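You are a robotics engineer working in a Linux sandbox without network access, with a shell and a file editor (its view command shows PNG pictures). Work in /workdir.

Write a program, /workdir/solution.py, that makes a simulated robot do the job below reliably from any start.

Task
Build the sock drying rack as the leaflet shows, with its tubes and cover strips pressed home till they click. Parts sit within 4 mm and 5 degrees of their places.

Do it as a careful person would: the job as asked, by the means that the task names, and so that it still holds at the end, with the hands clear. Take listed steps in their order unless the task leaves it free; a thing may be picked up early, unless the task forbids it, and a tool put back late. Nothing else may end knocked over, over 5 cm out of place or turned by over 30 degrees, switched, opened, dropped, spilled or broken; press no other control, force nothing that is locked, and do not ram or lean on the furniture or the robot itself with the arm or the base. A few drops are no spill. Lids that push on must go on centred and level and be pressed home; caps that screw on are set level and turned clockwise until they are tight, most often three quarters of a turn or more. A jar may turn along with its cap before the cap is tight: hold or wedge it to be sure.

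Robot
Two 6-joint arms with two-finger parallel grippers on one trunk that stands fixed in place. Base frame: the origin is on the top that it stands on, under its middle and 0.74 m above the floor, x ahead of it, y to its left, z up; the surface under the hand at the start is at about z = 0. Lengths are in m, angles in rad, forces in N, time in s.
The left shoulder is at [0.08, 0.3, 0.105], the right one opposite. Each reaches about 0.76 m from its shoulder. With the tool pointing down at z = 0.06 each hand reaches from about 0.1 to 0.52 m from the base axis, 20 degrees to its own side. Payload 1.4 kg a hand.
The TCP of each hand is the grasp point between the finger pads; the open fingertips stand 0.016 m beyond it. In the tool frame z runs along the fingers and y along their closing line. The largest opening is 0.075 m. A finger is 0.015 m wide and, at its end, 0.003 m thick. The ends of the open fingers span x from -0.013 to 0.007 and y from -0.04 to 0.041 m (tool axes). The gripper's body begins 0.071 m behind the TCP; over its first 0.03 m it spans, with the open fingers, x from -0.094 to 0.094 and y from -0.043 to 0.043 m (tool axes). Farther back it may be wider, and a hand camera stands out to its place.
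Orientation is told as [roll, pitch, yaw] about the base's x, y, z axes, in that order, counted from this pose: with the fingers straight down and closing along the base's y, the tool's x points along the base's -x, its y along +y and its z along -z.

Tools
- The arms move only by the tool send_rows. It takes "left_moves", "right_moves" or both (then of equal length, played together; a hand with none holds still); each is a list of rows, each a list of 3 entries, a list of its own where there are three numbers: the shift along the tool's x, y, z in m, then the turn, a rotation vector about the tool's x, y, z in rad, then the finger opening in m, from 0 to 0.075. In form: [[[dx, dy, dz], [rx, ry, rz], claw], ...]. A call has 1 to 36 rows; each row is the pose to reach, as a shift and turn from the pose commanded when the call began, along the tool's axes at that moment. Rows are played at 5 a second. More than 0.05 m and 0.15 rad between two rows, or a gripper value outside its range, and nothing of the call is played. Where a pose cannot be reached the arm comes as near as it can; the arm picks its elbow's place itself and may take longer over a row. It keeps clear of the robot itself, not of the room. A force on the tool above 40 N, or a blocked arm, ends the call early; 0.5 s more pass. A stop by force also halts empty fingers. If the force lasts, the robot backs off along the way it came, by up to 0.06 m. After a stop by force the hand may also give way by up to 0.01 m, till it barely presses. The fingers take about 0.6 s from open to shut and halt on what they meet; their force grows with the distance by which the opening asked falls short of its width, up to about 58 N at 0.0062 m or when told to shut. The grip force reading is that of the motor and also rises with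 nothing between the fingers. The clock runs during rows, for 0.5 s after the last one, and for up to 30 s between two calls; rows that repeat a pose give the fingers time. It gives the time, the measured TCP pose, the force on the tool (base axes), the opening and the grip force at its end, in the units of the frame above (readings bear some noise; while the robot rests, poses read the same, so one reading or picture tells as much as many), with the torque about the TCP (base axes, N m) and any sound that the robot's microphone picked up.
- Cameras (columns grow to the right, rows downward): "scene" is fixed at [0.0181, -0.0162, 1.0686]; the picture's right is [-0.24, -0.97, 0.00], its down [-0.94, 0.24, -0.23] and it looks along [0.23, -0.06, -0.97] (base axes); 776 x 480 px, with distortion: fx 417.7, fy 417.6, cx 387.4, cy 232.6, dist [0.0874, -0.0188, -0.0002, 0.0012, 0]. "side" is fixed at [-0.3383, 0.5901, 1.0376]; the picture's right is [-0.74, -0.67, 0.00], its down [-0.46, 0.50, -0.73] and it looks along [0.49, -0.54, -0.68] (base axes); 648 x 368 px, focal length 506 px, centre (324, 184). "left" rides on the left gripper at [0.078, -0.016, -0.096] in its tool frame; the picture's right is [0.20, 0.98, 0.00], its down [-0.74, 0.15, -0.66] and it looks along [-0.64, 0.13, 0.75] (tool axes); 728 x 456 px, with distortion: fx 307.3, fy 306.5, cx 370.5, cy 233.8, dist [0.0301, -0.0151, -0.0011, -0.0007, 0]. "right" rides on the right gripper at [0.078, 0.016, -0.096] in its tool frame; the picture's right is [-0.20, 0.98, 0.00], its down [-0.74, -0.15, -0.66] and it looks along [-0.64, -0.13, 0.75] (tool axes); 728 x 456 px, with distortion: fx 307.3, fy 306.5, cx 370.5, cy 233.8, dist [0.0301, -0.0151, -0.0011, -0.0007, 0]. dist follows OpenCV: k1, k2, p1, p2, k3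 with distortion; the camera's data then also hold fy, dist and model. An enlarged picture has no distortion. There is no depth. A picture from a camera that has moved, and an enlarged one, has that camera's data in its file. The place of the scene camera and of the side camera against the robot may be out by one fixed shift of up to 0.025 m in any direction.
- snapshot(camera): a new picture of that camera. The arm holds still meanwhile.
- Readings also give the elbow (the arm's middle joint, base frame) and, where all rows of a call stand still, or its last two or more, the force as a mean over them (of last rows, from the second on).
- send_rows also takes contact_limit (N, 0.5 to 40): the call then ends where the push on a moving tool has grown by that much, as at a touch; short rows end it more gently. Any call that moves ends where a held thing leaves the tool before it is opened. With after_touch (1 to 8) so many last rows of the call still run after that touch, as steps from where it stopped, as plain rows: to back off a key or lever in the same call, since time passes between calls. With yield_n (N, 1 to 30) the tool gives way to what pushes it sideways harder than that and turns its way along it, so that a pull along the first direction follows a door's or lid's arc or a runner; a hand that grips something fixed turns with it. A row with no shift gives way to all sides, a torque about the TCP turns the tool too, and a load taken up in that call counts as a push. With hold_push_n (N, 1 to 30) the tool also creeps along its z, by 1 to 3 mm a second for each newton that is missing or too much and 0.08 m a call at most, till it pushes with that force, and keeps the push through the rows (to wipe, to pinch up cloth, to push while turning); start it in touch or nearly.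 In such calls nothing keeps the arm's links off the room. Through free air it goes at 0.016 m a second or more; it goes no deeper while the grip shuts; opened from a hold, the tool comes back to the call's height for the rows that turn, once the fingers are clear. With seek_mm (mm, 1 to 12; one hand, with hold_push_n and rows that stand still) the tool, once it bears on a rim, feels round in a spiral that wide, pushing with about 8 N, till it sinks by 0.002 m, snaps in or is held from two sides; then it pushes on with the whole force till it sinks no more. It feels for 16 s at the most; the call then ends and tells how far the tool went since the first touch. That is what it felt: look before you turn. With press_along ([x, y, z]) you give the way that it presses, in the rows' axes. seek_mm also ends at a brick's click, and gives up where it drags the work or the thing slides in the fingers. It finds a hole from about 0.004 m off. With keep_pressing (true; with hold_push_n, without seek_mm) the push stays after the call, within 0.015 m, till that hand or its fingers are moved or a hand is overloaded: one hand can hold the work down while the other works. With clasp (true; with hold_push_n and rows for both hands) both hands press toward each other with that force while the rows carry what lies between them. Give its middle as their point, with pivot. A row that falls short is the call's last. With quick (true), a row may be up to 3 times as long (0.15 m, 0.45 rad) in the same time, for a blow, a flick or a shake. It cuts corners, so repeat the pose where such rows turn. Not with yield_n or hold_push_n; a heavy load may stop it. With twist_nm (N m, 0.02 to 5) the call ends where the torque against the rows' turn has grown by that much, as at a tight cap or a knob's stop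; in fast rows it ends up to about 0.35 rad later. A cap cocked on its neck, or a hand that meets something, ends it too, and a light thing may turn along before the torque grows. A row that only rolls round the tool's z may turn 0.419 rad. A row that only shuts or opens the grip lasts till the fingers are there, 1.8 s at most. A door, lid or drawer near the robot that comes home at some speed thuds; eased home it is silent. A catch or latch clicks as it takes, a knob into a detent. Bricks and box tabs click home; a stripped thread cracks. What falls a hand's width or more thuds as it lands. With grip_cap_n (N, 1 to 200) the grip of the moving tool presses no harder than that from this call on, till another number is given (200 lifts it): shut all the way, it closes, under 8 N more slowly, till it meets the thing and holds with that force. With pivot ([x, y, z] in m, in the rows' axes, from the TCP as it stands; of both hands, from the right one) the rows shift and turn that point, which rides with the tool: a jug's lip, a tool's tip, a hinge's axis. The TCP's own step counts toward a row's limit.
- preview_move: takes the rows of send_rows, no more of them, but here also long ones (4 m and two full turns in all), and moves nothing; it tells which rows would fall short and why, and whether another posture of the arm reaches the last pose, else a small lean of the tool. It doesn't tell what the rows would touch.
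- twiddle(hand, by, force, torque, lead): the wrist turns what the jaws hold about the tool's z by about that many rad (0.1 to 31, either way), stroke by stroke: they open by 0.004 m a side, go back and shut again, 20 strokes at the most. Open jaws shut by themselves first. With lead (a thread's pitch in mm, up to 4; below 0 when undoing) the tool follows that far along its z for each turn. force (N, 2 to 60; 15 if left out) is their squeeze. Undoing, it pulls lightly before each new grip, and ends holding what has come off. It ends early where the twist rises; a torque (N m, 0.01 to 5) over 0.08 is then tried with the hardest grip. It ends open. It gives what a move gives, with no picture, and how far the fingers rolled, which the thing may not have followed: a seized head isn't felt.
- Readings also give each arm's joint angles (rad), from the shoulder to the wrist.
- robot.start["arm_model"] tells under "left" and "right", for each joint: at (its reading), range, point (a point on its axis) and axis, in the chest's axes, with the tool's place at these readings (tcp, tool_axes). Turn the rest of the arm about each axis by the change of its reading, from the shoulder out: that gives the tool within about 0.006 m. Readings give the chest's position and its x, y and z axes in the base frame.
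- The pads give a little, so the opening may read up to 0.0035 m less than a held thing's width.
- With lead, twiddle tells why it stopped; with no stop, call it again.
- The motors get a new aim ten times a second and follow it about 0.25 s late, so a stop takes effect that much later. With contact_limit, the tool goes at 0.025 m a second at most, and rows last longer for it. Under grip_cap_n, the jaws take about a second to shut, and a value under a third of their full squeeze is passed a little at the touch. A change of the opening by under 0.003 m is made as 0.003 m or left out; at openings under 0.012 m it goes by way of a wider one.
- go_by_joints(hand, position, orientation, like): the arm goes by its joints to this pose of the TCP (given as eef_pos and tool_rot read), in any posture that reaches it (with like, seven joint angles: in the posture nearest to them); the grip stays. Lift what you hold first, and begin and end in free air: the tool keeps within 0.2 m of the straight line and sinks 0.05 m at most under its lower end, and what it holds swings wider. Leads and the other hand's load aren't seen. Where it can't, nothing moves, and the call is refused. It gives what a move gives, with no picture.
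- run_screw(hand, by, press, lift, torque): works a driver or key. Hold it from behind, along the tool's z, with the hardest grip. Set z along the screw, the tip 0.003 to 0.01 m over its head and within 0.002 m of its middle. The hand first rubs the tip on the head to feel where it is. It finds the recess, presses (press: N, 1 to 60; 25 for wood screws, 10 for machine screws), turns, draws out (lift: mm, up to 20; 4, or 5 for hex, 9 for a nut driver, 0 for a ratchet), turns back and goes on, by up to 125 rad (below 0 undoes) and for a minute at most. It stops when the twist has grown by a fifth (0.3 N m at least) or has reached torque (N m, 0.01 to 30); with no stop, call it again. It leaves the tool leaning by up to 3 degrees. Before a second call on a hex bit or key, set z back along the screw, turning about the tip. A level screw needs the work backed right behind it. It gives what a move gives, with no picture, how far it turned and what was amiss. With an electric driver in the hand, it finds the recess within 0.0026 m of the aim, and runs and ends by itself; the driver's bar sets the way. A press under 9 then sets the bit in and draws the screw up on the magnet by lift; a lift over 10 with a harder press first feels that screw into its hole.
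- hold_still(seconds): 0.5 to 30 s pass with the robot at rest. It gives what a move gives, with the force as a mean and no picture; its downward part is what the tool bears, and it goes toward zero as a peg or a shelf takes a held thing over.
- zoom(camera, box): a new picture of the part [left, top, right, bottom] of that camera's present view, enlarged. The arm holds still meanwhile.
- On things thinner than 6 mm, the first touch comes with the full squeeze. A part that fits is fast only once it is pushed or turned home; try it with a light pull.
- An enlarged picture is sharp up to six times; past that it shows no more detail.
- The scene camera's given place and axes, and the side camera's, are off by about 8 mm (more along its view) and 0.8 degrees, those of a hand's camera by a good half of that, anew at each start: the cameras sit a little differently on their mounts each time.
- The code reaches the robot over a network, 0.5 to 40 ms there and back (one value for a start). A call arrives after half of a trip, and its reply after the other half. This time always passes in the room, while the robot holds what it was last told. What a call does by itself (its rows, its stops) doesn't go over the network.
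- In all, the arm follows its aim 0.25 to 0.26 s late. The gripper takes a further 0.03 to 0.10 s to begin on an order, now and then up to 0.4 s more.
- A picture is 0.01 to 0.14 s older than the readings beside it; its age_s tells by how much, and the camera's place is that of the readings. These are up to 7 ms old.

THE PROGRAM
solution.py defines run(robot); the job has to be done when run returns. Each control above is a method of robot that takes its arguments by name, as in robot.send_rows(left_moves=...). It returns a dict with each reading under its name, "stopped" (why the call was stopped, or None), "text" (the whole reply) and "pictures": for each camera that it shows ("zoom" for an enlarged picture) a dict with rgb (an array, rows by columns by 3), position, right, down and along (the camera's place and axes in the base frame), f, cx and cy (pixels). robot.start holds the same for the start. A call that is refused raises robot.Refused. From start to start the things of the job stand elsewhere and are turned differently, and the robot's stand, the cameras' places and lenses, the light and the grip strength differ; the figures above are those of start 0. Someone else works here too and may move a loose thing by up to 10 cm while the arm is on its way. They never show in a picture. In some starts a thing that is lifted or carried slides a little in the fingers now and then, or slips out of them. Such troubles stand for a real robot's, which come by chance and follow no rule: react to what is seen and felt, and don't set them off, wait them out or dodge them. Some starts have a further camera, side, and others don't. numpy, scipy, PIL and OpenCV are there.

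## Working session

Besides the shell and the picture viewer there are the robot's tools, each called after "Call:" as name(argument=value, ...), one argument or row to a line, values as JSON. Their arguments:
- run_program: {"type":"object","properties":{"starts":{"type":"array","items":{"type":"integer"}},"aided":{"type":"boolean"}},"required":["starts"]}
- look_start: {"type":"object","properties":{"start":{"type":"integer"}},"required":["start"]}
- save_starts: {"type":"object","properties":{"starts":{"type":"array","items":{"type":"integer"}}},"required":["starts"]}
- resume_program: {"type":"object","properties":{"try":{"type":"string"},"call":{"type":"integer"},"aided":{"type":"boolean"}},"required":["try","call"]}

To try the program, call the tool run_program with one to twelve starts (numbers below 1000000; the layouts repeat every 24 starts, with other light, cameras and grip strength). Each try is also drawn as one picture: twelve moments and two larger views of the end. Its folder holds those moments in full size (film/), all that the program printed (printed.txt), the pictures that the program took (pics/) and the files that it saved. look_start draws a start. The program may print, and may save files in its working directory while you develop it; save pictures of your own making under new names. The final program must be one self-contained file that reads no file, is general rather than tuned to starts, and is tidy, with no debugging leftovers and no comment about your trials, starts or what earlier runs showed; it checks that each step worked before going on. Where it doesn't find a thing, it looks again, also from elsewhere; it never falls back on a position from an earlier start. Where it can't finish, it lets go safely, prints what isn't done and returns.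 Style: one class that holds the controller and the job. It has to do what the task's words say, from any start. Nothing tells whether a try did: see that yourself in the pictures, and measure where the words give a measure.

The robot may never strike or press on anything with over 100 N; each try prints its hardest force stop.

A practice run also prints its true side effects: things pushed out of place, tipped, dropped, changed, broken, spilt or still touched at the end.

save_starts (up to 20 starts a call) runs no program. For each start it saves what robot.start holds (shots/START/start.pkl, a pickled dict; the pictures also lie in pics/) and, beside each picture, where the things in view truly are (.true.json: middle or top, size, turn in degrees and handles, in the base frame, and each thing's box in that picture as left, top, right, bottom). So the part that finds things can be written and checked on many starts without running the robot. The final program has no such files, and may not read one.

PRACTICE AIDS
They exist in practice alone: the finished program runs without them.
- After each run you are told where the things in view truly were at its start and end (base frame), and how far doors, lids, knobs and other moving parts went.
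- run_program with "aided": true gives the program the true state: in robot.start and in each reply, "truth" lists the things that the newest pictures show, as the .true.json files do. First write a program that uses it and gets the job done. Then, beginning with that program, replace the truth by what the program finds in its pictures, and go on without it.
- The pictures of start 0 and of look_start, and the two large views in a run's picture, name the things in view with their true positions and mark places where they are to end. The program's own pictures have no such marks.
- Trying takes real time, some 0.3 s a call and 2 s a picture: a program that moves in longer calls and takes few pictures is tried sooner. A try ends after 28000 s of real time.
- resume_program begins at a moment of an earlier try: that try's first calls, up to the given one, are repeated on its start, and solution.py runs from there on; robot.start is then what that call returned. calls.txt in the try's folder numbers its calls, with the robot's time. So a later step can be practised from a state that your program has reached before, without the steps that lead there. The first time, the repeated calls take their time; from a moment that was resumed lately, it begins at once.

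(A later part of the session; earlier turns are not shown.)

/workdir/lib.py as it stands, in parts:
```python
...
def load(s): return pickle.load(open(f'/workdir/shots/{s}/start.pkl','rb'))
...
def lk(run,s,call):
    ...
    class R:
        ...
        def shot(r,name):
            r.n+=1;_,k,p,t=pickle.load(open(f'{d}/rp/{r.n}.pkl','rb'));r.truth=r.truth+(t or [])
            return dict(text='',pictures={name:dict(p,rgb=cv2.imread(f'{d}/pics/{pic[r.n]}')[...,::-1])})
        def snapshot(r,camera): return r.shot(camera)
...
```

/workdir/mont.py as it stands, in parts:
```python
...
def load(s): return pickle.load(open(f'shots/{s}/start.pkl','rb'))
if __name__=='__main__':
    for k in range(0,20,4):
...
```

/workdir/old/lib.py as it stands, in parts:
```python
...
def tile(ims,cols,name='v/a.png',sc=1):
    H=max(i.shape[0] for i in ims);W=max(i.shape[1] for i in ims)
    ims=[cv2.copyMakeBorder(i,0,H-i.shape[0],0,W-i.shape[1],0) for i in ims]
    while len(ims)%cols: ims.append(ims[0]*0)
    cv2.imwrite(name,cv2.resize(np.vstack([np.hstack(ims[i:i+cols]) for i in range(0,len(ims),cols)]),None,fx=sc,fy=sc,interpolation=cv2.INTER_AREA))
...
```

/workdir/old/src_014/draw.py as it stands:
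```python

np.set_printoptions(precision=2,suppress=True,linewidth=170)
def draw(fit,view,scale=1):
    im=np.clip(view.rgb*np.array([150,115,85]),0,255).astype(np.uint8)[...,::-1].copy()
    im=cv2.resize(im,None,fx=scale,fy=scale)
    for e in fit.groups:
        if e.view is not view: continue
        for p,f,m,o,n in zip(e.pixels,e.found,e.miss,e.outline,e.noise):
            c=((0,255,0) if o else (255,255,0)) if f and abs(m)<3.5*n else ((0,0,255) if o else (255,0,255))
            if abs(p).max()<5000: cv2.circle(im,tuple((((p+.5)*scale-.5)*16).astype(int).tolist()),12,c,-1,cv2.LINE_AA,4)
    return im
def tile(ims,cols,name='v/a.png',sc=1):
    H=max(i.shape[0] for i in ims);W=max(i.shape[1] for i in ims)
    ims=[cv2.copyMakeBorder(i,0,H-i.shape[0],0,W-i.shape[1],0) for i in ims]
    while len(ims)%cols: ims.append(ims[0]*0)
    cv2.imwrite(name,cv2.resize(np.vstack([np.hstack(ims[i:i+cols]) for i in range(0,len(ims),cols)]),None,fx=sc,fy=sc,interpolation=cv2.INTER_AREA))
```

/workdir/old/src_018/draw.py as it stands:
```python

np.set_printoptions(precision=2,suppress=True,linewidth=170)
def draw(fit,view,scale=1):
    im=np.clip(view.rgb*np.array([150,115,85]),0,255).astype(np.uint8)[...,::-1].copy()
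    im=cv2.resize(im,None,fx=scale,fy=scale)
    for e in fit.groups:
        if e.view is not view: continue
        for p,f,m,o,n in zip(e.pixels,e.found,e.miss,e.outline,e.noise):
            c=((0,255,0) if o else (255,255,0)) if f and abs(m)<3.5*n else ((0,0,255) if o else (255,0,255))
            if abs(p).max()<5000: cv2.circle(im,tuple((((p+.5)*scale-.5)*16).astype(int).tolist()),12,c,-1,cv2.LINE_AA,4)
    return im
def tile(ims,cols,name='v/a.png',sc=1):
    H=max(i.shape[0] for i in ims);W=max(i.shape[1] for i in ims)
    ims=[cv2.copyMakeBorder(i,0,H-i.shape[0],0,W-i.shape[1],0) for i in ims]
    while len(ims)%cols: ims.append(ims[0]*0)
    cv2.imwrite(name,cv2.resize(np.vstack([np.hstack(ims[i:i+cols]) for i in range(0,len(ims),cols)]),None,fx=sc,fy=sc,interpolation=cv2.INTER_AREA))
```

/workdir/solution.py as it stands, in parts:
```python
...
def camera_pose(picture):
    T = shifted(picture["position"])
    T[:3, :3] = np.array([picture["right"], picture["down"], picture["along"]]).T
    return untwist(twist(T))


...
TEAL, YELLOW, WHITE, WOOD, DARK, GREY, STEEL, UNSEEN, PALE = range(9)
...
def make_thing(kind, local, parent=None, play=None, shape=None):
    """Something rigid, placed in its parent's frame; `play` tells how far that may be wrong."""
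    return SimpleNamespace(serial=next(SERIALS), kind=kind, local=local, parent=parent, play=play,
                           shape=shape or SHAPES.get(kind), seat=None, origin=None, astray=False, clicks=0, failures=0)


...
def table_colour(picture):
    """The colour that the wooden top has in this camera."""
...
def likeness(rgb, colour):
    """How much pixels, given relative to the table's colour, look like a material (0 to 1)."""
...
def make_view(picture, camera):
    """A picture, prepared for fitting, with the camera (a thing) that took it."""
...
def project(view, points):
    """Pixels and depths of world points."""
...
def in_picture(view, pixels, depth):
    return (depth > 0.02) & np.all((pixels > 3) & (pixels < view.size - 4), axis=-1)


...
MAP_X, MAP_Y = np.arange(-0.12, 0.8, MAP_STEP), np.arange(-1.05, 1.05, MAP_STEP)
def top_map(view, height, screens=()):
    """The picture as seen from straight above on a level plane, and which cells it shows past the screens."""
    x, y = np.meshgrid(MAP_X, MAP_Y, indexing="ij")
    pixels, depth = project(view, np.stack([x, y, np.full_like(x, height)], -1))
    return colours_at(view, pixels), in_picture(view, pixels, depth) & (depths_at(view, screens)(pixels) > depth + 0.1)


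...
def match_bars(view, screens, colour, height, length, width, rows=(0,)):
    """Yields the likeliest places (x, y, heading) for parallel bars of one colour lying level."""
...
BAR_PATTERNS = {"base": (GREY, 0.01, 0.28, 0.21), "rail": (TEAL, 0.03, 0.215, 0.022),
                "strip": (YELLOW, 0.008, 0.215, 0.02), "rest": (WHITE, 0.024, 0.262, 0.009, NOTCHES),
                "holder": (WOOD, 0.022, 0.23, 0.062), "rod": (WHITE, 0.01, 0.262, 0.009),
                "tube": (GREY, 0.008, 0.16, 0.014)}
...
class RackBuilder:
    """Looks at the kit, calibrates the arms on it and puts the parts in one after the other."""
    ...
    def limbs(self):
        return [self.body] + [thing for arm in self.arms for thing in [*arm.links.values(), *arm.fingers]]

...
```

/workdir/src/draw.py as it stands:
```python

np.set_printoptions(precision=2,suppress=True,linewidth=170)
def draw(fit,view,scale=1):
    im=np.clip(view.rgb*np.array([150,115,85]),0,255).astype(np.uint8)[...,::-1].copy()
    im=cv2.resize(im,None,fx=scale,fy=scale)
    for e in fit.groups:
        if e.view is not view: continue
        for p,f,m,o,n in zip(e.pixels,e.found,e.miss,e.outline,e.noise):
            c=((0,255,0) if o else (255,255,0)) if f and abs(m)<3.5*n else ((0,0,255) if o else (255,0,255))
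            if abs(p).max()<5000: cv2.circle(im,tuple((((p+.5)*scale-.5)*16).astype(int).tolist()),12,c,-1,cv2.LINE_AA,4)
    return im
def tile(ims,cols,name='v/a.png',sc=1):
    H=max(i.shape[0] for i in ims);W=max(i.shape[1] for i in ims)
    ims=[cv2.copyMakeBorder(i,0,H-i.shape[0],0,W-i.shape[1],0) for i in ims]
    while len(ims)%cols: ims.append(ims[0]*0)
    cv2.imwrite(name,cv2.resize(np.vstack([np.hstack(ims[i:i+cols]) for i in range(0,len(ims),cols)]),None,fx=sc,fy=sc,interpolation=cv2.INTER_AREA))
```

```bash
cd /workdir && cat lib.py; ls shots | tr '\n' ' '; sed -n 1,24p solution.py; sed -n 78,103p solution.py; sed -n 1868,1963p solution.py; cat > t52.py <<'E'
from lib import *
import glob,json
from PIL import Image
for s in sorted(int(d.split('/')[1]) for d in glob.glob('shots/*')):
    st=load(s);p=st['pictures']['scene'];c=table_colour(p)
    cam=make_thing('scene',camera_pose(p));cam.table=np.array([1,1,1.])*100
    v=make_view(p,cam);x,y=np.mgrid[0.0:0.45:.01,-.6:.6:.01];px,d=project(v,np.stack([x,y,0*x],-1));ok=in_picture(v,px,d)
    rgb=p['rgb'][px[ok][:,1].astype(int),px[ok][:,0].astype(int)]
    c2=table_colour({'rgb':np.repeat(np.repeat(rgb[None],4,0),4,1)})
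    f=lambda c:'%4d %4d %4d red %.2f warm %.2f'%(*c,np.log(c[0]/c[1]),np.log(c[1]/c[2]))
    print(s,f(c),'|',f(c2),'| L',f(table_colour(st['pictures']['left'])),'| R',f(table_colour(st['pictures']['right'])))
E
python3 t52.py
```

```text
import os;os.environ['OPENBLAS_NUM_THREADS']='1'
import pickle,sys,time,json,os
PARTS=[f for f in ('kin','shapes','vision','plan','main') if os.path.exists(f'/workdir/src/{f}.py')]
for _f in PARTS: exec(compile(open(f'/workdir/src/{_f}.py').read(),f'/workdir/src/{_f}.py','exec'))
exec(open('/workdir/src/draw.py').read())
def load(s): return pickle.load(open(f'/workdir/shots/{s}/start.pkl','rb'))
def state(run,s,call=None):
    d=f'/workdir/runs/{run:03d}_start{s}/st';calls=sorted(int(f[:-4]) for f in os.listdir(d))
    c=max(k for k in calls if call is None or k<=call);b=RackBuilder.__new__(RackBuilder);vars(b).update(pickle.load(open(f'{d}/{c}.pkl','rb')));b.call=c;return b
SERIALS=itertools.count(5000)
def lk(run,s,call):
    d=f'/workdir/runs/{run:03d}_start{s}';b=RackBuilder.__new__(RackBuilder);vars(b).update(pickle.load(open(f'{d}/lk/{call}.pkl','rb')))
    pic=dict(zip(sorted(int(f[:-4]) for f in os.listdir(d+'/rp')),sorted((f for f in os.listdir(d+'/pics') if f.endswith('png') and not f.startswith('000')),key=lambda f:int(f.split('_')[0]))))
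    class R:
        n=call;Refused=KeyError;truth=[]
        def shot(r,name):
            r.n+=1;_,k,p,t=pickle.load(open(f'{d}/rp/{r.n}.pkl','rb'));r.truth=r.truth+(t or [])
            return dict(text='',pictures={name:dict(p,rgb=cv2.imread(f'{d}/pics/{pic[r.n]}')[...,::-1])})
        def snapshot(r,camera): return r.shot(camera)
        def zoom(r,camera,box): return r.shot('zoom')
    for t in b.kit: t.shape=SHAPES[t.kind]
    b.robot=R();return b
def looks(run,s): return sorted(int(f[:-4]) for f in os.listdir(f'/workdir/runs/{run:03d}_start{s}/lk'))
def pics(run,s):
    d=f'/workdir/runs/{run:03d}_start{s}';out={}
    for n,f in zip(sorted(int(f[:-4]) for f in os.listdir(d+'/rp')),sorted((f for f in os.listdir(d+'/pics') if f.endswith('png') and not f.startswith('000')),key=lambda f:int(f.split('_')[0]))):
        k,a,p,t=pickle.load(open(f'{d}/rp/{n}.pkl','rb'));out[n]=SimpleNamespace(call=k,camera=a['camera'],p=p,truth=t,file=f'{d}/pics/{f}')
    return out
def pic(x): return dict(x.p,rgb=cv2.imread(x.file)[...,::-1])
def around(run,s,call):
    P=pics(run,s);S=[n for n,x in P.items() if x.call=='snapshot' and x.camera=='scene'];return P[max(n for n in S if n<call)],P[min(n for n in S if n>call)]
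0 1 10 100 1000 1001 1002 1003 1004 1005 1006 1007 1008 1009 1010 1011 1012 1013 1014 1015 1016 1017 1018 1019 102 1020 1021 1022 1023 1024 1025 1026 1027 1028 1029 1030 1031 1032 1033 1034 1035 1036 1037 1038 1039 104 1040 1041 1042 1043 1044 1045 1046 1047 106 108 109 11 115 117 118 12 13 14 15 16 17 18 19 2 20 21 22 23 3 4 476 5 6 7 8 9 96 98 99 """Builds the sock drying rack: four tubes, two rails, six rods and two cover strips, in that order.

All poses are found by fitting edge models of the parts to the pictures. The same fits
calibrate the cameras and the arms, whose readings alone are too coarse for the push fits.
"""

import contextlib
import itertools
import re
from types import SimpleNamespace

import cv2
import numpy as np
from scipy.optimize import least_squares, linear_sum_assignment
from scipy.spatial import ConvexHull
from scipy.spatial.transform import Rotation

# ---------------------------------------------------------------- poses

EX, EY, UP = np.eye(3)
TOOL_DOWN = np.diag([-1.0, 1.0, -1.0, 1.0])


def unit(v):

def read_pose(reply, hand):
    turn = Rotation.from_euler("xyz", reply[hand + "_tool_rot"]).as_rotvec()
    return untwist(np.r_[reply[hand + "_eef_pos"], turn]) @ TOOL_DOWN


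def camera_pose(picture):
    T = shifted(picture["position"])
    T[:3, :3] = np.array([picture["right"], picture["down"], picture["along"]]).T
    return untwist(twist(T))


# ---------------------------------------------------------------- arm model

ARM_FOOT = {"left": (0.06, 0.3, 0.105), "right": (0.06, -0.3, 0.105)}
JOINT_AXES = (2, 1, 1, 1, 0, 2)  # yaw, shoulder, elbow, wrist pitch, wrist side, roll
JOINT_PLACES = ((0, 0, 0), (0.02, 0, 0), (0, 0, 0.264), (-0.06, 0, 0.245), (0, 0, 0.0741), (0, 0, 0))
TCP_OFFSET = np.array([0.044, 0.0, 0.1661])
Q_LOW = np.array([-2.58, -1.0, 0.4, -1.532, -1.35, -2.055])
Q_HIGH = np.array([2.58, 2.05, 3.0, 1.532, 1.35, 2.055])
FRICTION = np.array([0.008, 0.018, 0.02, 0.02, 0.02, 0.015])  # rad by which a joint stops short
USUAL_SAG = np.array([0, 0.004, 0.005, 0.001, 0.001, 0])  # rad by which it settles below its aim
STIFFNESS = np.array([80.0, 80.0, 80.0, 10.0, 10.0, 10.0])  # N m per rad
MASSES = ((1, 1.47, (0, 0, 0.13)), (2, 0.98, (-0.054, 0, 0.12)), (4, 0.85, (0, 0, -0.01)), (5, 0.6, (0, 0, 0.07)))


    # ------------------------------------------------------------ the whole job

    def recover(self, arm):
        """After a mishap: finds out whether the hand still holds its part, and takes it out of the work."""
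        part, arm.in_step = arm.load, False
        arm.failures += 1
        if part and part.clicks:
            self.release(arm, self.seat)
        elif part:
            self.hear(self.robot.hold_still(seconds=1))
            if not self.grips(arm, part):
                arm.load = None
                self.lose(part)
        if self.space_for(arm)(arm.q[None])[0] < 0.03:
            self.play(arm, [arm.q] * 2, None if arm.load else min(arm.gap + 0.015, max(arm.opening, 0.042)))
            self.rise(arm, where(arm.tool)[2, 3] + 0.05)
        if arm.load and arm.failures > 3:
            self.put_back(arm)

    def unfinished(self):
        """The parts that are not home yet, in the leaflet's order."""
        return [part for kind in self.seats for part in self.kit
                if part.kind == kind and not (part.seat and (part.clicks or kind not in PRESS_SPOTS))]

    def advance(self):
        """Takes the next step."""
        kind = self.unfinished()[0].kind
        waiting = [part for part in self.unfinished() if part.kind == kind and part.seat]
        loaded = [arm for arm in self.arms if arm.load]
        if loaded:
            self.seat = self.destination(loaded[0])
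            self.place(loaded[0], self.seat)
        elif waiting:
            self.part = waiting[0]
            self.press_with_fingertips(self.part)
        else:
            arm, self.part, grasp, self.seat = self.choose(kind)
            self.pick(arm, self.part, grasp)
            self.place(arm, self.seat)

    def prepare(self):
        """Finds the kit and calibrates the arms on it."""
        for arm in self.arms:
            self.rise(arm, 0.3)
        self.survey()
        if self.base in self.missing():
            raise RuntimeError("the base is nowhere to be seen")
        for arm in self.arms:
            self.calibrate(arm)
        self.body.local = shifted(np.mean([arm.errors[12:15] for arm in self.arms], 0))
        corners = extent([self.body] + self.of_kind("base", "rail", "strip", *FIXTURES))[:, :2]
        self.outset, self.table = self.snapshot(self.scene), (corners.min(0), corners.max(0))

    def assemble(self):
        for _ in range(MOST_STEPS):
            try:
                if not self.outset:
                    self.prepare()
                self.inspect()
                if not self.unfinished():
                    return
                self.advance()
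            except self.troubles as trouble:
                print(trouble)
                self.part.failures += 1
                for arm in self.arms:
                    with contextlib.suppress(*self.troubles):
                        self.recover(arm)
                if self.part.failures >= MOST_FAILURES:
                    return

    def put_back(self, arm):
        """Sets the held part down where it was taken from, or on the bare table."""
        for seat in [arm.load.origin] + self.bare_spots(arm.load):
            with contextlib.suppress(*self.troubles):
                if arm.load:
                    grasp = self.grasp_of(arm)
                    T = where(seat) @ self.best_turn(arm, arm.load, seat, grasp) @ grasp
                    self.travel(arm, easy_posture(arm, stations(arm.load.kind, T)[3]))
                    self.settle(arm, posture(arm, stations(arm.load.kind, T)[2]), 3)
                    self.glide(arm, T, 0.006)
                    self.release(arm, seat)

    def build(self):
        self.assemble()
        for arm in self.arms:
            if arm.load:
                self.put_back(arm)
        with contextlib.suppress(*self.troubles):
            self.park_both()
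        if self.unfinished():
            print("Not done:", ", ".join(part.kind for part in self.unfinished()))


def run(robot):
    RackBuilder(robot).build()
0  129   99   69 red 0.26 warm 0.36 |  138  104   69 red 0.28 warm 0.41 | L  111   85   56 red 0.27 warm 0.42 | R  149  107   68 red 0.33 warm 0.45
1  131   98   68 red 0.29 warm 0.37 |  137  102   66 red 0.30 warm 0.44 | L  136  102   67 red 0.29 warm 0.42 | R  113   83   53 red 0.31 warm 0.45
2  176  132   94 red 0.29 warm 0.34 |  184  136   90 red 0.30 warm 0.41 | L  146  108   69 red 0.30 warm 0.45 | R  144  108   70 red 0.29 warm 0.43
3  134  102   75 red 0.27 warm 0.31 |  154  119   84 red 0.26 warm 0.35 | L  126   91   60 red 0.33 warm 0.42 | R  147  109   74 red 0.30 warm 0.39
4  137  103   77 red 0.29 warm 0.29 |  140  101   67 red 0.33 warm 0.41 | L  144  109   74 red 0.28 warm 0.39 | R  122   87   56 red 0.34 warm 0.44
5  123   94   62 red 0.27 warm 0.42 |  128   97   63 red 0.28 warm 0.43 | L  119   89   59 red 0.29 warm 0.41 | R  134  100   66 red 0.29 warm 0.42
6  163  120   80 red 0.31 warm 0.41 |  169  126   86 red 0.29 warm 0.38 | L  165  115   75 red 0.36 warm 0.43 | R  153  111   73 red 0.32 warm 0.42
7  141  108   77 red 0.27 warm 0.34 |  146  113   81 red 0.26 warm 0.33 | L  127   97   69 red 0.27 warm 0.34 | R  123   95   66 red 0.26 warm 0.36
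8  173  123   88 red 0.34 warm 0.33 |  172  121   79 red 0.35 warm 0.43 | L  159  117   75 red 0.31 warm 0.44 | R  163  114   72 red 0.36 warm 0.46
9  133  106   78 red 0.23 warm 0.31 |  138  107   75 red 0.25 warm 0.36 | L  107   78   50 red 0.32 warm 0.44 | R  160  117   78 red 0.31 warm 0.41
10  159  121   83 red 0.27 warm 0.38 |  169  126   83 red 0.29 warm 0.42 | L  130   95   60 red 0.31 warm 0.46 | R  143  107   69 red 0.29 warm 0.44
11  122   95   66 red 0.25 warm 0.36 |  130   98   66 red 0.28 warm 0.40 | L  130   95   62 red 0.31 warm 0.43 | R  135   96   63 red 0.34 warm 0.42
12  149  115   84 red 0.26 warm 0.31 |  151  118   87 red 0.25 warm 0.30 | L  124   93   67 red 0.29 warm 0.33 | R  136  103   73 red 0.28 warm 0.34
13  149  110   70 red 0.30 warm 0.45 |  138  100   63 red 0.32 warm 0.46 | L  148  111   73 red 0.29 warm 0.42 | R  129   93   57 red 0.33 warm 0.49
14  141  112   81 red 0.23 warm 0.32 |  147  117   85 red 0.23 warm 0.32 | L  122   93   63 red 0.27 warm 0.39 | R  125   92   60 red 0.31 warm 0.43
15  172  131   92 red 0.27 warm 0.35 |  175  128   83 red 0.31 warm 0.43 | L  156  108   67 red 0.37 warm 0.48 | R  151  108   69 red 0.34 warm 0.45
16  151  117   87 red 0.26 warm 0.30 |  150  117   84 red 0.25 warm 0.33 | L  125   93   63 red 0.30 warm 0.39 | R  146  113   77 red 0.26 warm 0.38
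17  177  139  105 red 0.24 warm 0.28 |  186  147  112 red 0.24 warm 0.27 | L  159  121   85 red 0.27 warm 0.35 | R  167  126   87 red 0.28 warm 0.37
18  131  102   73 red 0.25 warm 0.33 |  143  108   72 red 0.28 warm 0.41 | L  117   90   60 red 0.26 warm 0.41 | R  119   88   55 red 0.30 warm 0.47
19  140  107   80 red 0.27 warm 0.29 |  162  126   92 red 0.25 warm 0.31 | L  142  115   82 red 0.21 warm 0.34 | R  124   93   62 red 0.29 warm 0.41
20  155  114   79 red 0.31 warm 0.37 |  159  116   75 red 0.32 warm 0.44 | L  179  129   81 red 0.33 warm 0.47 | R  189  151  101 red 0.22 warm 0.40
21  173  132   92 red 0.27 warm 0.36 |  163  121   79 red 0.30 warm 0.43 | L  160  129   91 red 0.22 warm 0.35 | R  155  121   82 red 0.25 warm 0.39
22  159  115   80 red 0.32 warm 0.36 |  153  110   76 red 0.33 warm 0.37 | L  152  117   81 red 0.26 warm 0.37 | R  125   98   72 red 0.24 warm 0.31
23  131  104   78 red 0.23 warm 0.29 |  131  104   77 red 0.23 warm 0.30 | L  134   98   67 red 0.31 warm 0.38 | R  106   81   55 red 0.27 warm 0.39
96  159  118   81 red 0.30 warm 0.38 |  178  134   88 red 0.28 warm 0.42 | L  174  127   77 red 0.31 warm 0.50 | R  144  103   65 red 0.34 warm 0.46
98  132  101   76 red 0.27 warm 0.28 |  141  105   72 red 0.29 warm 0.38 | L  120   86   56 red 0.33 warm 0.43 | R  143  100   63 red 0.36 warm 0.46
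99  153  110   70 red 0.33 warm 0.45 |  159  115   73 red 0.32 warm 0.45 | L  129   96   64 red 0.30 warm 0.41 | R  141  103   65 red 0.31 warm 0.46
100  139  106   76 red 0.27 warm 0.33 |  138  103   67 red 0.29 warm 0.42 | L  154  116   76 red 0.28 warm 0.42 | R  135   99   63 red 0.31 warm 0.45
102  138  108   77 red 0.25 warm 0.34 |  155  121   84 red 0.25 warm 0.36 | L  145  112   75 red 0.26 warm 0.40 | R  144  106   68 red 0.31 warm 0.44
104  178  137  102 red 0.26 warm 0.30 |  176  133   91 red 0.28 warm 0.38 | L  128   97   65 red 0.28 warm 0.40 | R  121   91   60 red 0.28 warm 0.42
106  134  104   76 red 0.25 warm 0.31 |  146  111   77 red 0.27 warm 0.37 | L  136  103   69 red 0.28 warm 0.40 | R  125   97   66 red 0.25 warm 0.39
108  157  119   77 red 0.28 warm 0.44 |  160  122   80 red 0.27 warm 0.42 | L  140  106   70 red 0.28 warm 0.41 | R  135   99   64 red 0.31 warm 0.44
109  160  114   83 red 0.34 warm 0.32 |  152  103   68 red 0.39 warm 0.42 | L  153  117   80 red 0.27 warm 0.38 | R  136  103   70 red 0.28 warm 0.39
115  137  102   68 red 0.30 warm 0.41 |  147  108   72 red 0.31 warm 0.41 | L  140   94   61 red 0.40 warm 0.43 | R  124   87   56 red 0.35 warm 0.44
117  141  107   82 red 0.28 warm 0.27 |  137  102   70 red 0.30 warm 0.38 | L  123   91   63 red 0.30 warm 0.37 | R  112   85   58 red 0.28 warm 0.38
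118  132  104   77 red 0.24 warm 0.30 |  142  111   79 red 0.25 warm 0.34 | L  148  110   75 red 0.30 warm 0.38 | R  138  100   67 red 0.32 warm 0.40
476  133  106   75 red 0.23 warm 0.35 |  134  101   68 red 0.28 warm 0.40 | L  122   87   56 red 0.34 warm 0.44 | R  154  112   74 red 0.32 warm 0.41
1000  132  103   73 red 0.25 warm 0.34 |  133  101   70 red 0.28 warm 0.37 | L  132   95   61 red 0.33 warm 0.44 | R  138  103   68 red 0.29 warm 0.42
1001  144   98   65 red 0.38 warm 0.41 |  151  100   65 red 0.41 warm 0.43 | L  122   89   60 red 0.32 warm 0.39 | R  150  110   72 red 0.31 warm 0.42
1002  168  124   88 red 0.30 warm 0.34 |  179  131   87 red 0.31 warm 0.41 | L  141  105   69 red 0.29 warm 0.42 | R  134   97   63 red 0.32 warm 0.43
1003  162  119   85 red 0.31 warm 0.34 |  175  131   94 red 0.29 warm 0.33 | L  127  102   73 red 0.22 warm 0.33 | R  142  110   78 red 0.25 warm 0.35
1004  137  102   72 red 0.30 warm 0.35 |  146  106   74 red 0.32 warm 0.36 | L  131   95   62 red 0.32 warm 0.43 | R  110   80   52 red 0.32 warm 0.43
1005  134   99   68 red 0.30 warm 0.38 |  133   96   63 red 0.33 warm 0.42 | L  124   89   59 red 0.33 warm 0.41 | R  124   89   56 red 0.33 warm 0.46
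1006  120   90   62 red 0.29 warm 0.37 |  116   88   58 red 0.28 warm 0.42 | L  177  131   87 red 0.30 warm 0.41 | R  131   95   62 red 0.32 warm 0.43
1007  165  127   92 red 0.26 warm 0.32 |  177  137   97 red 0.26 warm 0.35 | L  132   95   62 red 0.33 warm 0.43 | R  121   87   55 red 0.33 warm 0.46
1008  128   96   68 red 0.29 warm 0.34 |  142  107   73 red 0.28 warm 0.38 | L  136   98   61 red 0.33 warm 0.47 | R  106   78   49 red 0.31 warm 0.46
1009  134  104   76 red 0.25 warm 0.31 |  126   95   62 red 0.28 warm 0.43 | L  152  105   64 red 0.37 warm 0.50 | R  145  105   67 red 0.32 warm 0.45
1010  134  106   73 red 0.23 warm 0.37 |  138  104   69 red 0.28 warm 0.41 | L  124   92   58 red 0.30 warm 0.46 | R  140  106   67 red 0.28 warm 0.46
1011  143  114   84 red 0.23 warm 0.31 |  166  131   91 red 0.24 warm 0.36 | L  145  108   70 red 0.29 warm 0.43 | R  160  123   82 red 0.26 warm 0.41
1012  141  105   75 red 0.29 warm 0.34 |  145  106   70 red 0.31 warm 0.41 | L  144  108   71 red 0.29 warm 0.42 | R  130   96   63 red 0.30 warm 0.42
1013  136  104   74 red 0.27 warm 0.34 |  140  107   73 red 0.27 warm 0.38 | L  135  101   67 red 0.29 warm 0.41 | R  131   94   60 red 0.33 warm 0.45
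1014  165  132   94 red 0.22 warm 0.34 |  176  140   98 red 0.23 warm 0.36 | L  153  116   77 red 0.28 warm 0.41 | R  131  104   69 red 0.23 warm 0.41
1015  152  111   75 red 0.31 warm 0.39 |  160  118   80 red 0.30 warm 0.39 | L  135   98   64 red 0.32 warm 0.43 | R  134   97   62 red 0.32 warm 0.45
1016  137  101   72 red 0.30 warm 0.34 |  144  104   69 red 0.33 warm 0.41 | L  159  110   69 red 0.37 warm 0.47 | R  125   92   61 red 0.31 warm 0.41
1017  165  121   90 red 0.31 warm 0.30 |  177  128   88 red 0.32 warm 0.37 | L  130   95   64 red 0.31 warm 0.39 | R  141  101   65 red 0.33 warm 0.44
1018  158  130   95 red 0.20 warm 0.31 |  161  135   98 red 0.18 warm 0.32 | L  162  124   84 red 0.27 warm 0.39 | R  160  125   87 red 0.25 warm 0.36
1019  153  119   82 red 0.25 warm 0.37 |  162  128   89 red 0.24 warm 0.36 | L  161  120   80 red 0.29 warm 0.41 | R  139  109   74 red 0.24 warm 0.39
1020  153  119   88 red 0.25 warm 0.30 |  155  122   91 red 0.24 warm 0.29 | L  122   91   64 red 0.29 warm 0.35 | R  148  113   82 red 0.27 warm 0.32
1021  126   98   73 red 0.25 warm 0.29 |  123   92   61 red 0.29 warm 0.41 | L  161  125   85 red 0.25 warm 0.39 | R  134  106   72 red 0.23 warm 0.39
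1022  183  121   79 red 0.41 warm 0.43 |  190  128   81 red 0.39 warm 0.46 | L  126   92   60 red 0.31 warm 0.43 | R  173  128   85 red 0.30 warm 0.41
1023  149  104   68 red 0.36 warm 0.42 |  149  104   68 red 0.36 warm 0.42 | L  125   90   60 red 0.33 warm 0.41 | R  110   79   51 red 0.33 warm 0.44
1024  140  109   78 red 0.25 warm 0.33 |  144  111   76 red 0.26 warm 0.38 | L  131   96   61 red 0.31 warm 0.45 | R  150  114   75 red 0.27 warm 0.42
1025  152  116   78 red 0.27 warm 0.40 |  157  117   77 red 0.29 warm 0.42 | L  133   98   63 red 0.31 warm 0.44 | R  173  124   79 red 0.33 warm 0.45
1026  131  101   69 red 0.26 warm 0.38 |  150  114   76 red 0.27 warm 0.41 | L  137   99   56 red 0.32 warm 0.57 | R  102   75   47 red 0.31 warm 0.47
1027  163  125   88 red 0.27 warm 0.35 |  170  129   89 red 0.28 warm 0.37 | L  152  111   72 red 0.31 warm 0.43 | R  152  113   74 red 0.30 warm 0.42
1028  130   97   72 red 0.29 warm 0.30 |  133   99   73 red 0.30 warm 0.30 | L  128   97   68 red 0.28 warm 0.36 | R  119   87   61 red 0.31 warm 0.36
1029  135  105   76 red 0.25 warm 0.32 |  135  101   68 red 0.29 warm 0.40 | L  117   90   59 red 0.26 warm 0.42 | R  115   87   59 red 0.28 warm 0.39
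1030  142  104   68 red 0.31 warm 0.42 |  139  101   65 red 0.32 warm 0.44 | L  131   98   63 red 0.29 warm 0.44 | R  117   87   55 red 0.30 warm 0.46
1031  153  115   79 red 0.29 warm 0.38 |  157  118   79 red 0.29 warm 0.40 | L  159  121   78 red 0.27 warm 0.44 | R  139  102   66 red 0.31 warm 0.44
1032  150  113   80 red 0.28 warm 0.35 |  159  121   85 red 0.27 warm 0.35 | L  165  119   81 red 0.33 warm 0.38 | R  132   97   66 red 0.31 warm 0.39
1033  138  102   71 red 0.30 warm 0.36 |  140   99   63 red 0.35 warm 0.45 | L  119   94   61 red 0.24 warm 0.43 | R  144  105   65 red 0.32 warm 0.48
1034  155  126   93 red 0.20 warm 0.31 |  162  127   89 red 0.24 warm 0.36 | L  123   97   67 red 0.24 warm 0.37 | R  132  105   71 red 0.23 warm 0.39
1035  142  104   74 red 0.31 warm 0.34 |  149  110   75 red 0.30 warm 0.38 | L  136  100   65 red 0.31 warm 0.43 | R  128   92   58 red 0.33 warm 0.46
1036  159  119   83 red 0.29 warm 0.36 |  163  120   82 red 0.31 warm 0.38 | L  196  147  100 red 0.29 warm 0.39 | R  161  120   80 red 0.29 warm 0.41
1037  149  111   76 red 0.29 warm 0.38 |  159  117   78 red 0.31 warm 0.41 | L  152  116   76 red 0.27 warm 0.42 | R  139  104   66 red 0.29 warm 0.45
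1038  154  122   85 red 0.23 warm 0.36 |  157  125   88 red 0.23 warm 0.35 | L  152  120   85 red 0.24 warm 0.34 | R  169  128   86 red 0.28 warm 0.40
1039  118   86   55 red 0.32 warm 0.45 |  125   91   57 red 0.32 warm 0.47 | L  121   87   55 red 0.33 warm 0.46 | R  132   93   58 red 0.35 warm 0.47
1040  155  113   80 red 0.32 warm 0.35 |  162  118   79 red 0.32 warm 0.40 | L  178  128   81 red 0.33 warm 0.46 | R  136   96   62 red 0.35 warm 0.44
1041  132   96   63 red 0.32 warm 0.42 |  133   98   64 red 0.31 warm 0.43 | L  126   92   58 red 0.31 warm 0.46 | R  141  103   67 red 0.31 warm 0.43
1042  134  104   77 red 0.25 warm 0.30 |  149  114   81 red 0.27 warm 0.34 | L  107   80   55 red 0.29 warm 0.37 | R  132   96   68 red 0.32 warm 0.34
1043  115   85   59 red 0.30 warm 0.37 |  134  103   71 red 0.26 warm 0.37 | L  126   90   60 red 0.34 warm 0.41 | R  123   86   55 red 0.36 warm 0.45
1044  134   99   67 red 0.30 warm 0.39 |  134  100   68 red 0.29 warm 0.39 | L  126   96   65 red 0.27 warm 0.39 | R  127   95   65 red 0.29 warm 0.38
1045  130  101   73 red 0.25 warm 0.32 |  127   97   64 red 0.27 warm 0.42 | L  141  111   76 red 0.24 warm 0.38 | R  123   89   58 red 0.32 warm 0.43
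1046  140  104   72 red 0.30 warm 0.37 |  152  115   80 red 0.28 warm 0.36 | L  129   94   61 red 0.32 warm 0.43 | R  117   88   57 red 0.28 warm 0.43
1047  140  110   83 red 0.24 warm 0.28 |  152  119   85 red 0.24 warm 0.34 | L  143  102   68 red 0.34 warm 0.41 | R  142  104   72 red 0.31 warm 0.37
```

```bash
cd /workdir && cat src/draw.py; sed -n 194,280p solution.py; cat runs/035_start476/pics/011_zoom.json; cat > t53.py <<'E'
from lib import *
import glob
d='runs/035_start476/pics/'
def P(n):
    f=glob.glob(d+'%03d_*.png'%n)[0];j=json.load(open(f[:-3]+'json'));j['rgb']=cv2.imread(f)[...,::-1];return j
class R:
    Refused=KeyError;start=load(476);n=9
    def snapshot(r,camera): r.n+=1;return dict(text='',pictures={camera:P(r.n)})
    def zoom(r,camera,box): r.n+=1;print('box',np.round(box));return dict(text='',pictures={'zoom':P(r.n)})
if __name__=='__main__':
    print(P(10).keys())
    b=RackBuilder(R());v=b.snapshot(b.scene);b.limbs=lambda:[b.body]
    print(list(match_bars(v,b.limbs(),*BAR_PATTERNS['base'])))
    rgb,cov=top_map(v,.01,b.limbs());i,j=np.searchsorted(MAP_X,.2),np.searchsorted(MAP_Y,0.007)
    c=rgb[i-20:i+20,j-20:j+20].reshape(-1,3);print(c.mean(0),np.log(c.mean(0)),likeness(c,GREY).mean())
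    cv2.imwrite('v/like476.png',np.vstack([np.clip(rgb[::-1,::-1,::-1]*128,0,255),np.repeat(likeness(rgb,GREY)[::-1,::-1,None],3,2)*255]))
E
python3 t53.py
```

```text
np.set_printoptions(precision=2,suppress=True,linewidth=170)
def draw(fit,view,scale=1):
    im=np.clip(view.rgb*np.array([150,115,85]),0,255).astype(np.uint8)[...,::-1].copy()
    im=cv2.resize(im,None,fx=scale,fy=scale)
    for e in fit.groups:
        if e.view is not view: continue
        for p,f,m,o,n in zip(e.pixels,e.found,e.miss,e.outline,e.noise):
            c=((0,255,0) if o else (255,255,0)) if f and abs(m)<3.5*n else ((0,0,255) if o else (255,0,255))
            if abs(p).max()<5000: cv2.circle(im,tuple((((p+.5)*scale-.5)*16).astype(int).tolist()),12,c,-1,cv2.LINE_AA,4)
    return im
def tile(ims,cols,name='v/a.png',sc=1):
    H=max(i.shape[0] for i in ims);W=max(i.shape[1] for i in ims)
    ims=[cv2.copyMakeBorder(i,0,H-i.shape[0],0,W-i.shape[1],0) for i in ims]
    while len(ims)%cols: ims.append(ims[0]*0)
    cv2.imwrite(name,cv2.resize(np.vstack([np.hstack(ims[i:i+cols]) for i in range(0,len(ims),cols)]),None,fx=sc,fy=sc,interpolation=cv2.INTER_AREA))
SOCKETS = list(itertools.product((-SOCKET_X, SOCKET_X), (-SOCKET_Y, SOCKET_Y)))
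TEAL, YELLOW, WHITE, WOOD, DARK, GREY, STEEL, UNSEEN, PALE = range(9)


def ring(centre, axis, radius, count):
    """Points of a circle and its tangents there."""
    axis = unit(axis)
    u = unit(np.cross(axis, np.eye(3)[np.argmin(np.abs(axis))]))
    angle = np.arange(count)[:, None] * 2 * np.pi / count
    spokes = np.cos(angle) * u + np.sin(angle) * np.cross(axis, u)
    return np.asarray(centre) + radius * spokes, np.cross(axis, spokes)


def along(a, b, spacing):
    """Evenly spread points between two ends."""
    a, b = np.asarray(a, float), np.asarray(b, float)
    count = max(1, round(np.linalg.norm(b - a) / spacing))
    return a + (np.arange(count)[:, None] + 0.5) / count * (b - a)


def edge(points, tangents, colour, radius=0.0):
    """Edge samples; with a radius they lie on the outline of a cylinder round these points."""
    rows = np.c_[points, np.broadcast_to(tangents, points.shape), np.tile([radius, colour], (len(points), 1))]
    return [("edges", rows)]


def line(a, b, colour, spacing=0.004, radius=0.0):
    return edge(along(a, b, spacing), unit(np.subtract(b, a)), colour, radius)


def circle(centre, axis, radius, colour, count=16):
    return edge(*ring(centre, axis, radius, count), colour)


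def hull(corners, colour=UNSEEN):
    """A convex solid, which hides what is behind it."""
    corners = np.asarray(corners, float)
    centre = (corners.min(0) + corners.max(0)) / 2
    return [("solids", SimpleNamespace(planes=np.unique(ConvexHull(corners).equations.round(6), axis=0),
                                       centre=centre, radius=np.linalg.norm(corners - centre, axis=1).max(),
                                       colour=colour))]


def corners_of(low, high):
    return np.array(list(itertools.product(*zip(low, high))), float)


def box(low, high, colour, spacing):
    corners = corners_of(low, high)
    return sum((line(a, b, colour, spacing) for a, b in itertools.combinations(corners, 2)
                if np.count_nonzero(a != b) == 1), hull(corners, colour))


def cylinder(a, b, radius, colour, spacing=0.004, rims=(0, 1), count=16):
    axis = np.subtract(b, a)
    pieces = hull(np.vstack([ring(end, axis, radius, 14)[0] for end in (a, b)]), colour)
    pieces += line(a, b, colour, spacing, radius) + line(a, b, colour, spacing, -radius)
    return sum((circle((a, b)[end], axis, radius, colour, count) for end in rims), pieces)


def bulk(low, high, radius=0.0):
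    """A box, grown by a radius, that the arms keep clear of."""
    return [("bulk", np.r_[np.add(low, high) / 2, np.abs(np.subtract(high, low)) / 2, radius])]


def make_shape(pieces):
    def every(name):
        return [value for key, value in pieces if key == name]
    return SimpleNamespace(edges=np.vstack(every("edges") + [np.zeros((0, 8))]), solids=every("solids"),
                           bulk=np.reshape(every("bulk"), (-1, 7)))


def base_shape():
    pieces = hull(corners_of((-0.14, -0.105, 0), (0.14, 0.105, TRAY_FLOOR)))
    pieces += bulk((-0.14, -0.105, 0), (0.14, 0.105, TRAY_FLOOR))
    for s in (-1, 1):
        for rim in (((s * 0.136, -0.1, 0), (s * 0.14, 0.1, 0.016)),
                    ((-0.135, s * 0.101, 0), (0.135, s * 0.105, 0.016))):
            pieces += hull(corners_of(*rim)) + bulk(*rim)
    for x, y in SOCKETS:
        pieces += cylinder((x, y, TRAY_FLOOR), (x, y, SOCKET_TOP), 0.014, TEAL, 0.003, count=32)
        pieces += bulk((x - 0.01, y - 0.01, 0), (x + 0.01, y + 0.01, SOCKET_TOP - 0.004), 0.004)
    return make_shape(pieces)


def tube_shape():
    pieces = cylinder((0, 0, 0.0012), (0, 0, TUBE_LENGTH - 0.0012), TUBE_R, STEEL, 0.003, count=32)
{"position": [-0.0608, -0.0068, 0.6135], "right": [-0.0682, -0.9977, 0.0], "down": [-0.7671, 0.0524, -0.6394], "along": [0.6379, -0.0436, -0.7688], "f": 1429.0, "cx": -949.5, "cy": 442.8, "age_s": 0.042}dict_keys(['position', 'right', 'down', 'along', 'f', 'cx', 'cy', 'fy', 'dist', 'model', 'age_s', 'rgb'])
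[(np.float64(0.5575000000000007), np.float64(-0.9625000000000019), np.float64(2.9321531433504737)), (np.float64(0.4150000000000005), np.float64(-0.39250000000001406), np.float64(2.0420352248333655)), (np.float64(0.12000000000000022), np.float64(0.4999999999999669), np.float64(0.6283185307179586))]
[0.68 0.81 1.1 ] [-0.39 -0.21  0.09] 1.0[ WARN:0@1.198] global loadsave.cpp:1063 imwrite_ Unsupported depth image for selected encoder is fallbacked to CV_8U.
```

View /workdir/v/like476.png

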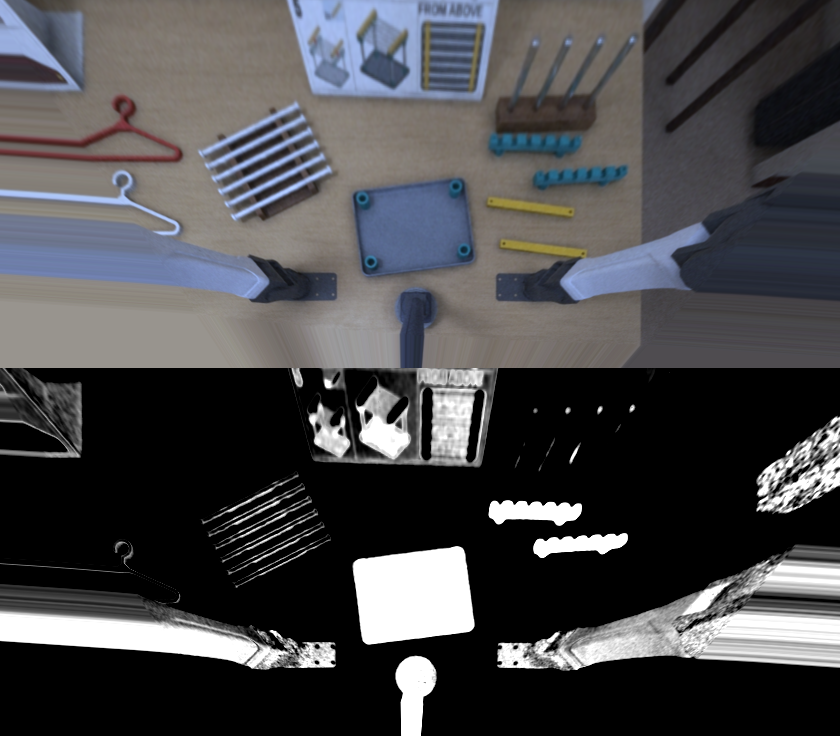

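```bash
cd /workdir && python3 -c "
from lib import *
import glob
d='runs/035_start476/pics/'
fs=sorted(glob.glob(d+'0[12]*_zoom.png'))+[d+'032_zoom.png',d+'044_zoom.png',d+'027_scene.png',d+'031_scene.png']
tile([cv2.imread(f) for f in fs],4,'v/z476.png',.5);print(fs)"
```

```text
['runs/035_start476/pics/011_zoom.png', 'runs/035_start476/pics/012_zoom.png', 'runs/035_start476/pics/013_zoom.png', 'runs/035_start476/pics/014_zoom.png', 'runs/035_start476/pics/015_zoom.png', 'runs/035_start476/pics/016_zoom.png', 'runs/035_start476/pics/017_zoom.png', 'runs/035_start476/pics/018_zoom.png', 'runs/035_start476/pics/020_zoom.png', 'runs/035_start476/pics/021_zoom.png', 'runs/035_start476/pics/022_zoom.png', 'runs/035_start476/pics/023_zoom.png', 'runs/035_start476/pics/032_zoom.png', 'runs/035_start476/pics/044_zoom.png', 'runs/035_start476/pics/027_scene.png', 'runs/035_start476/pics/031_scene.png']
```

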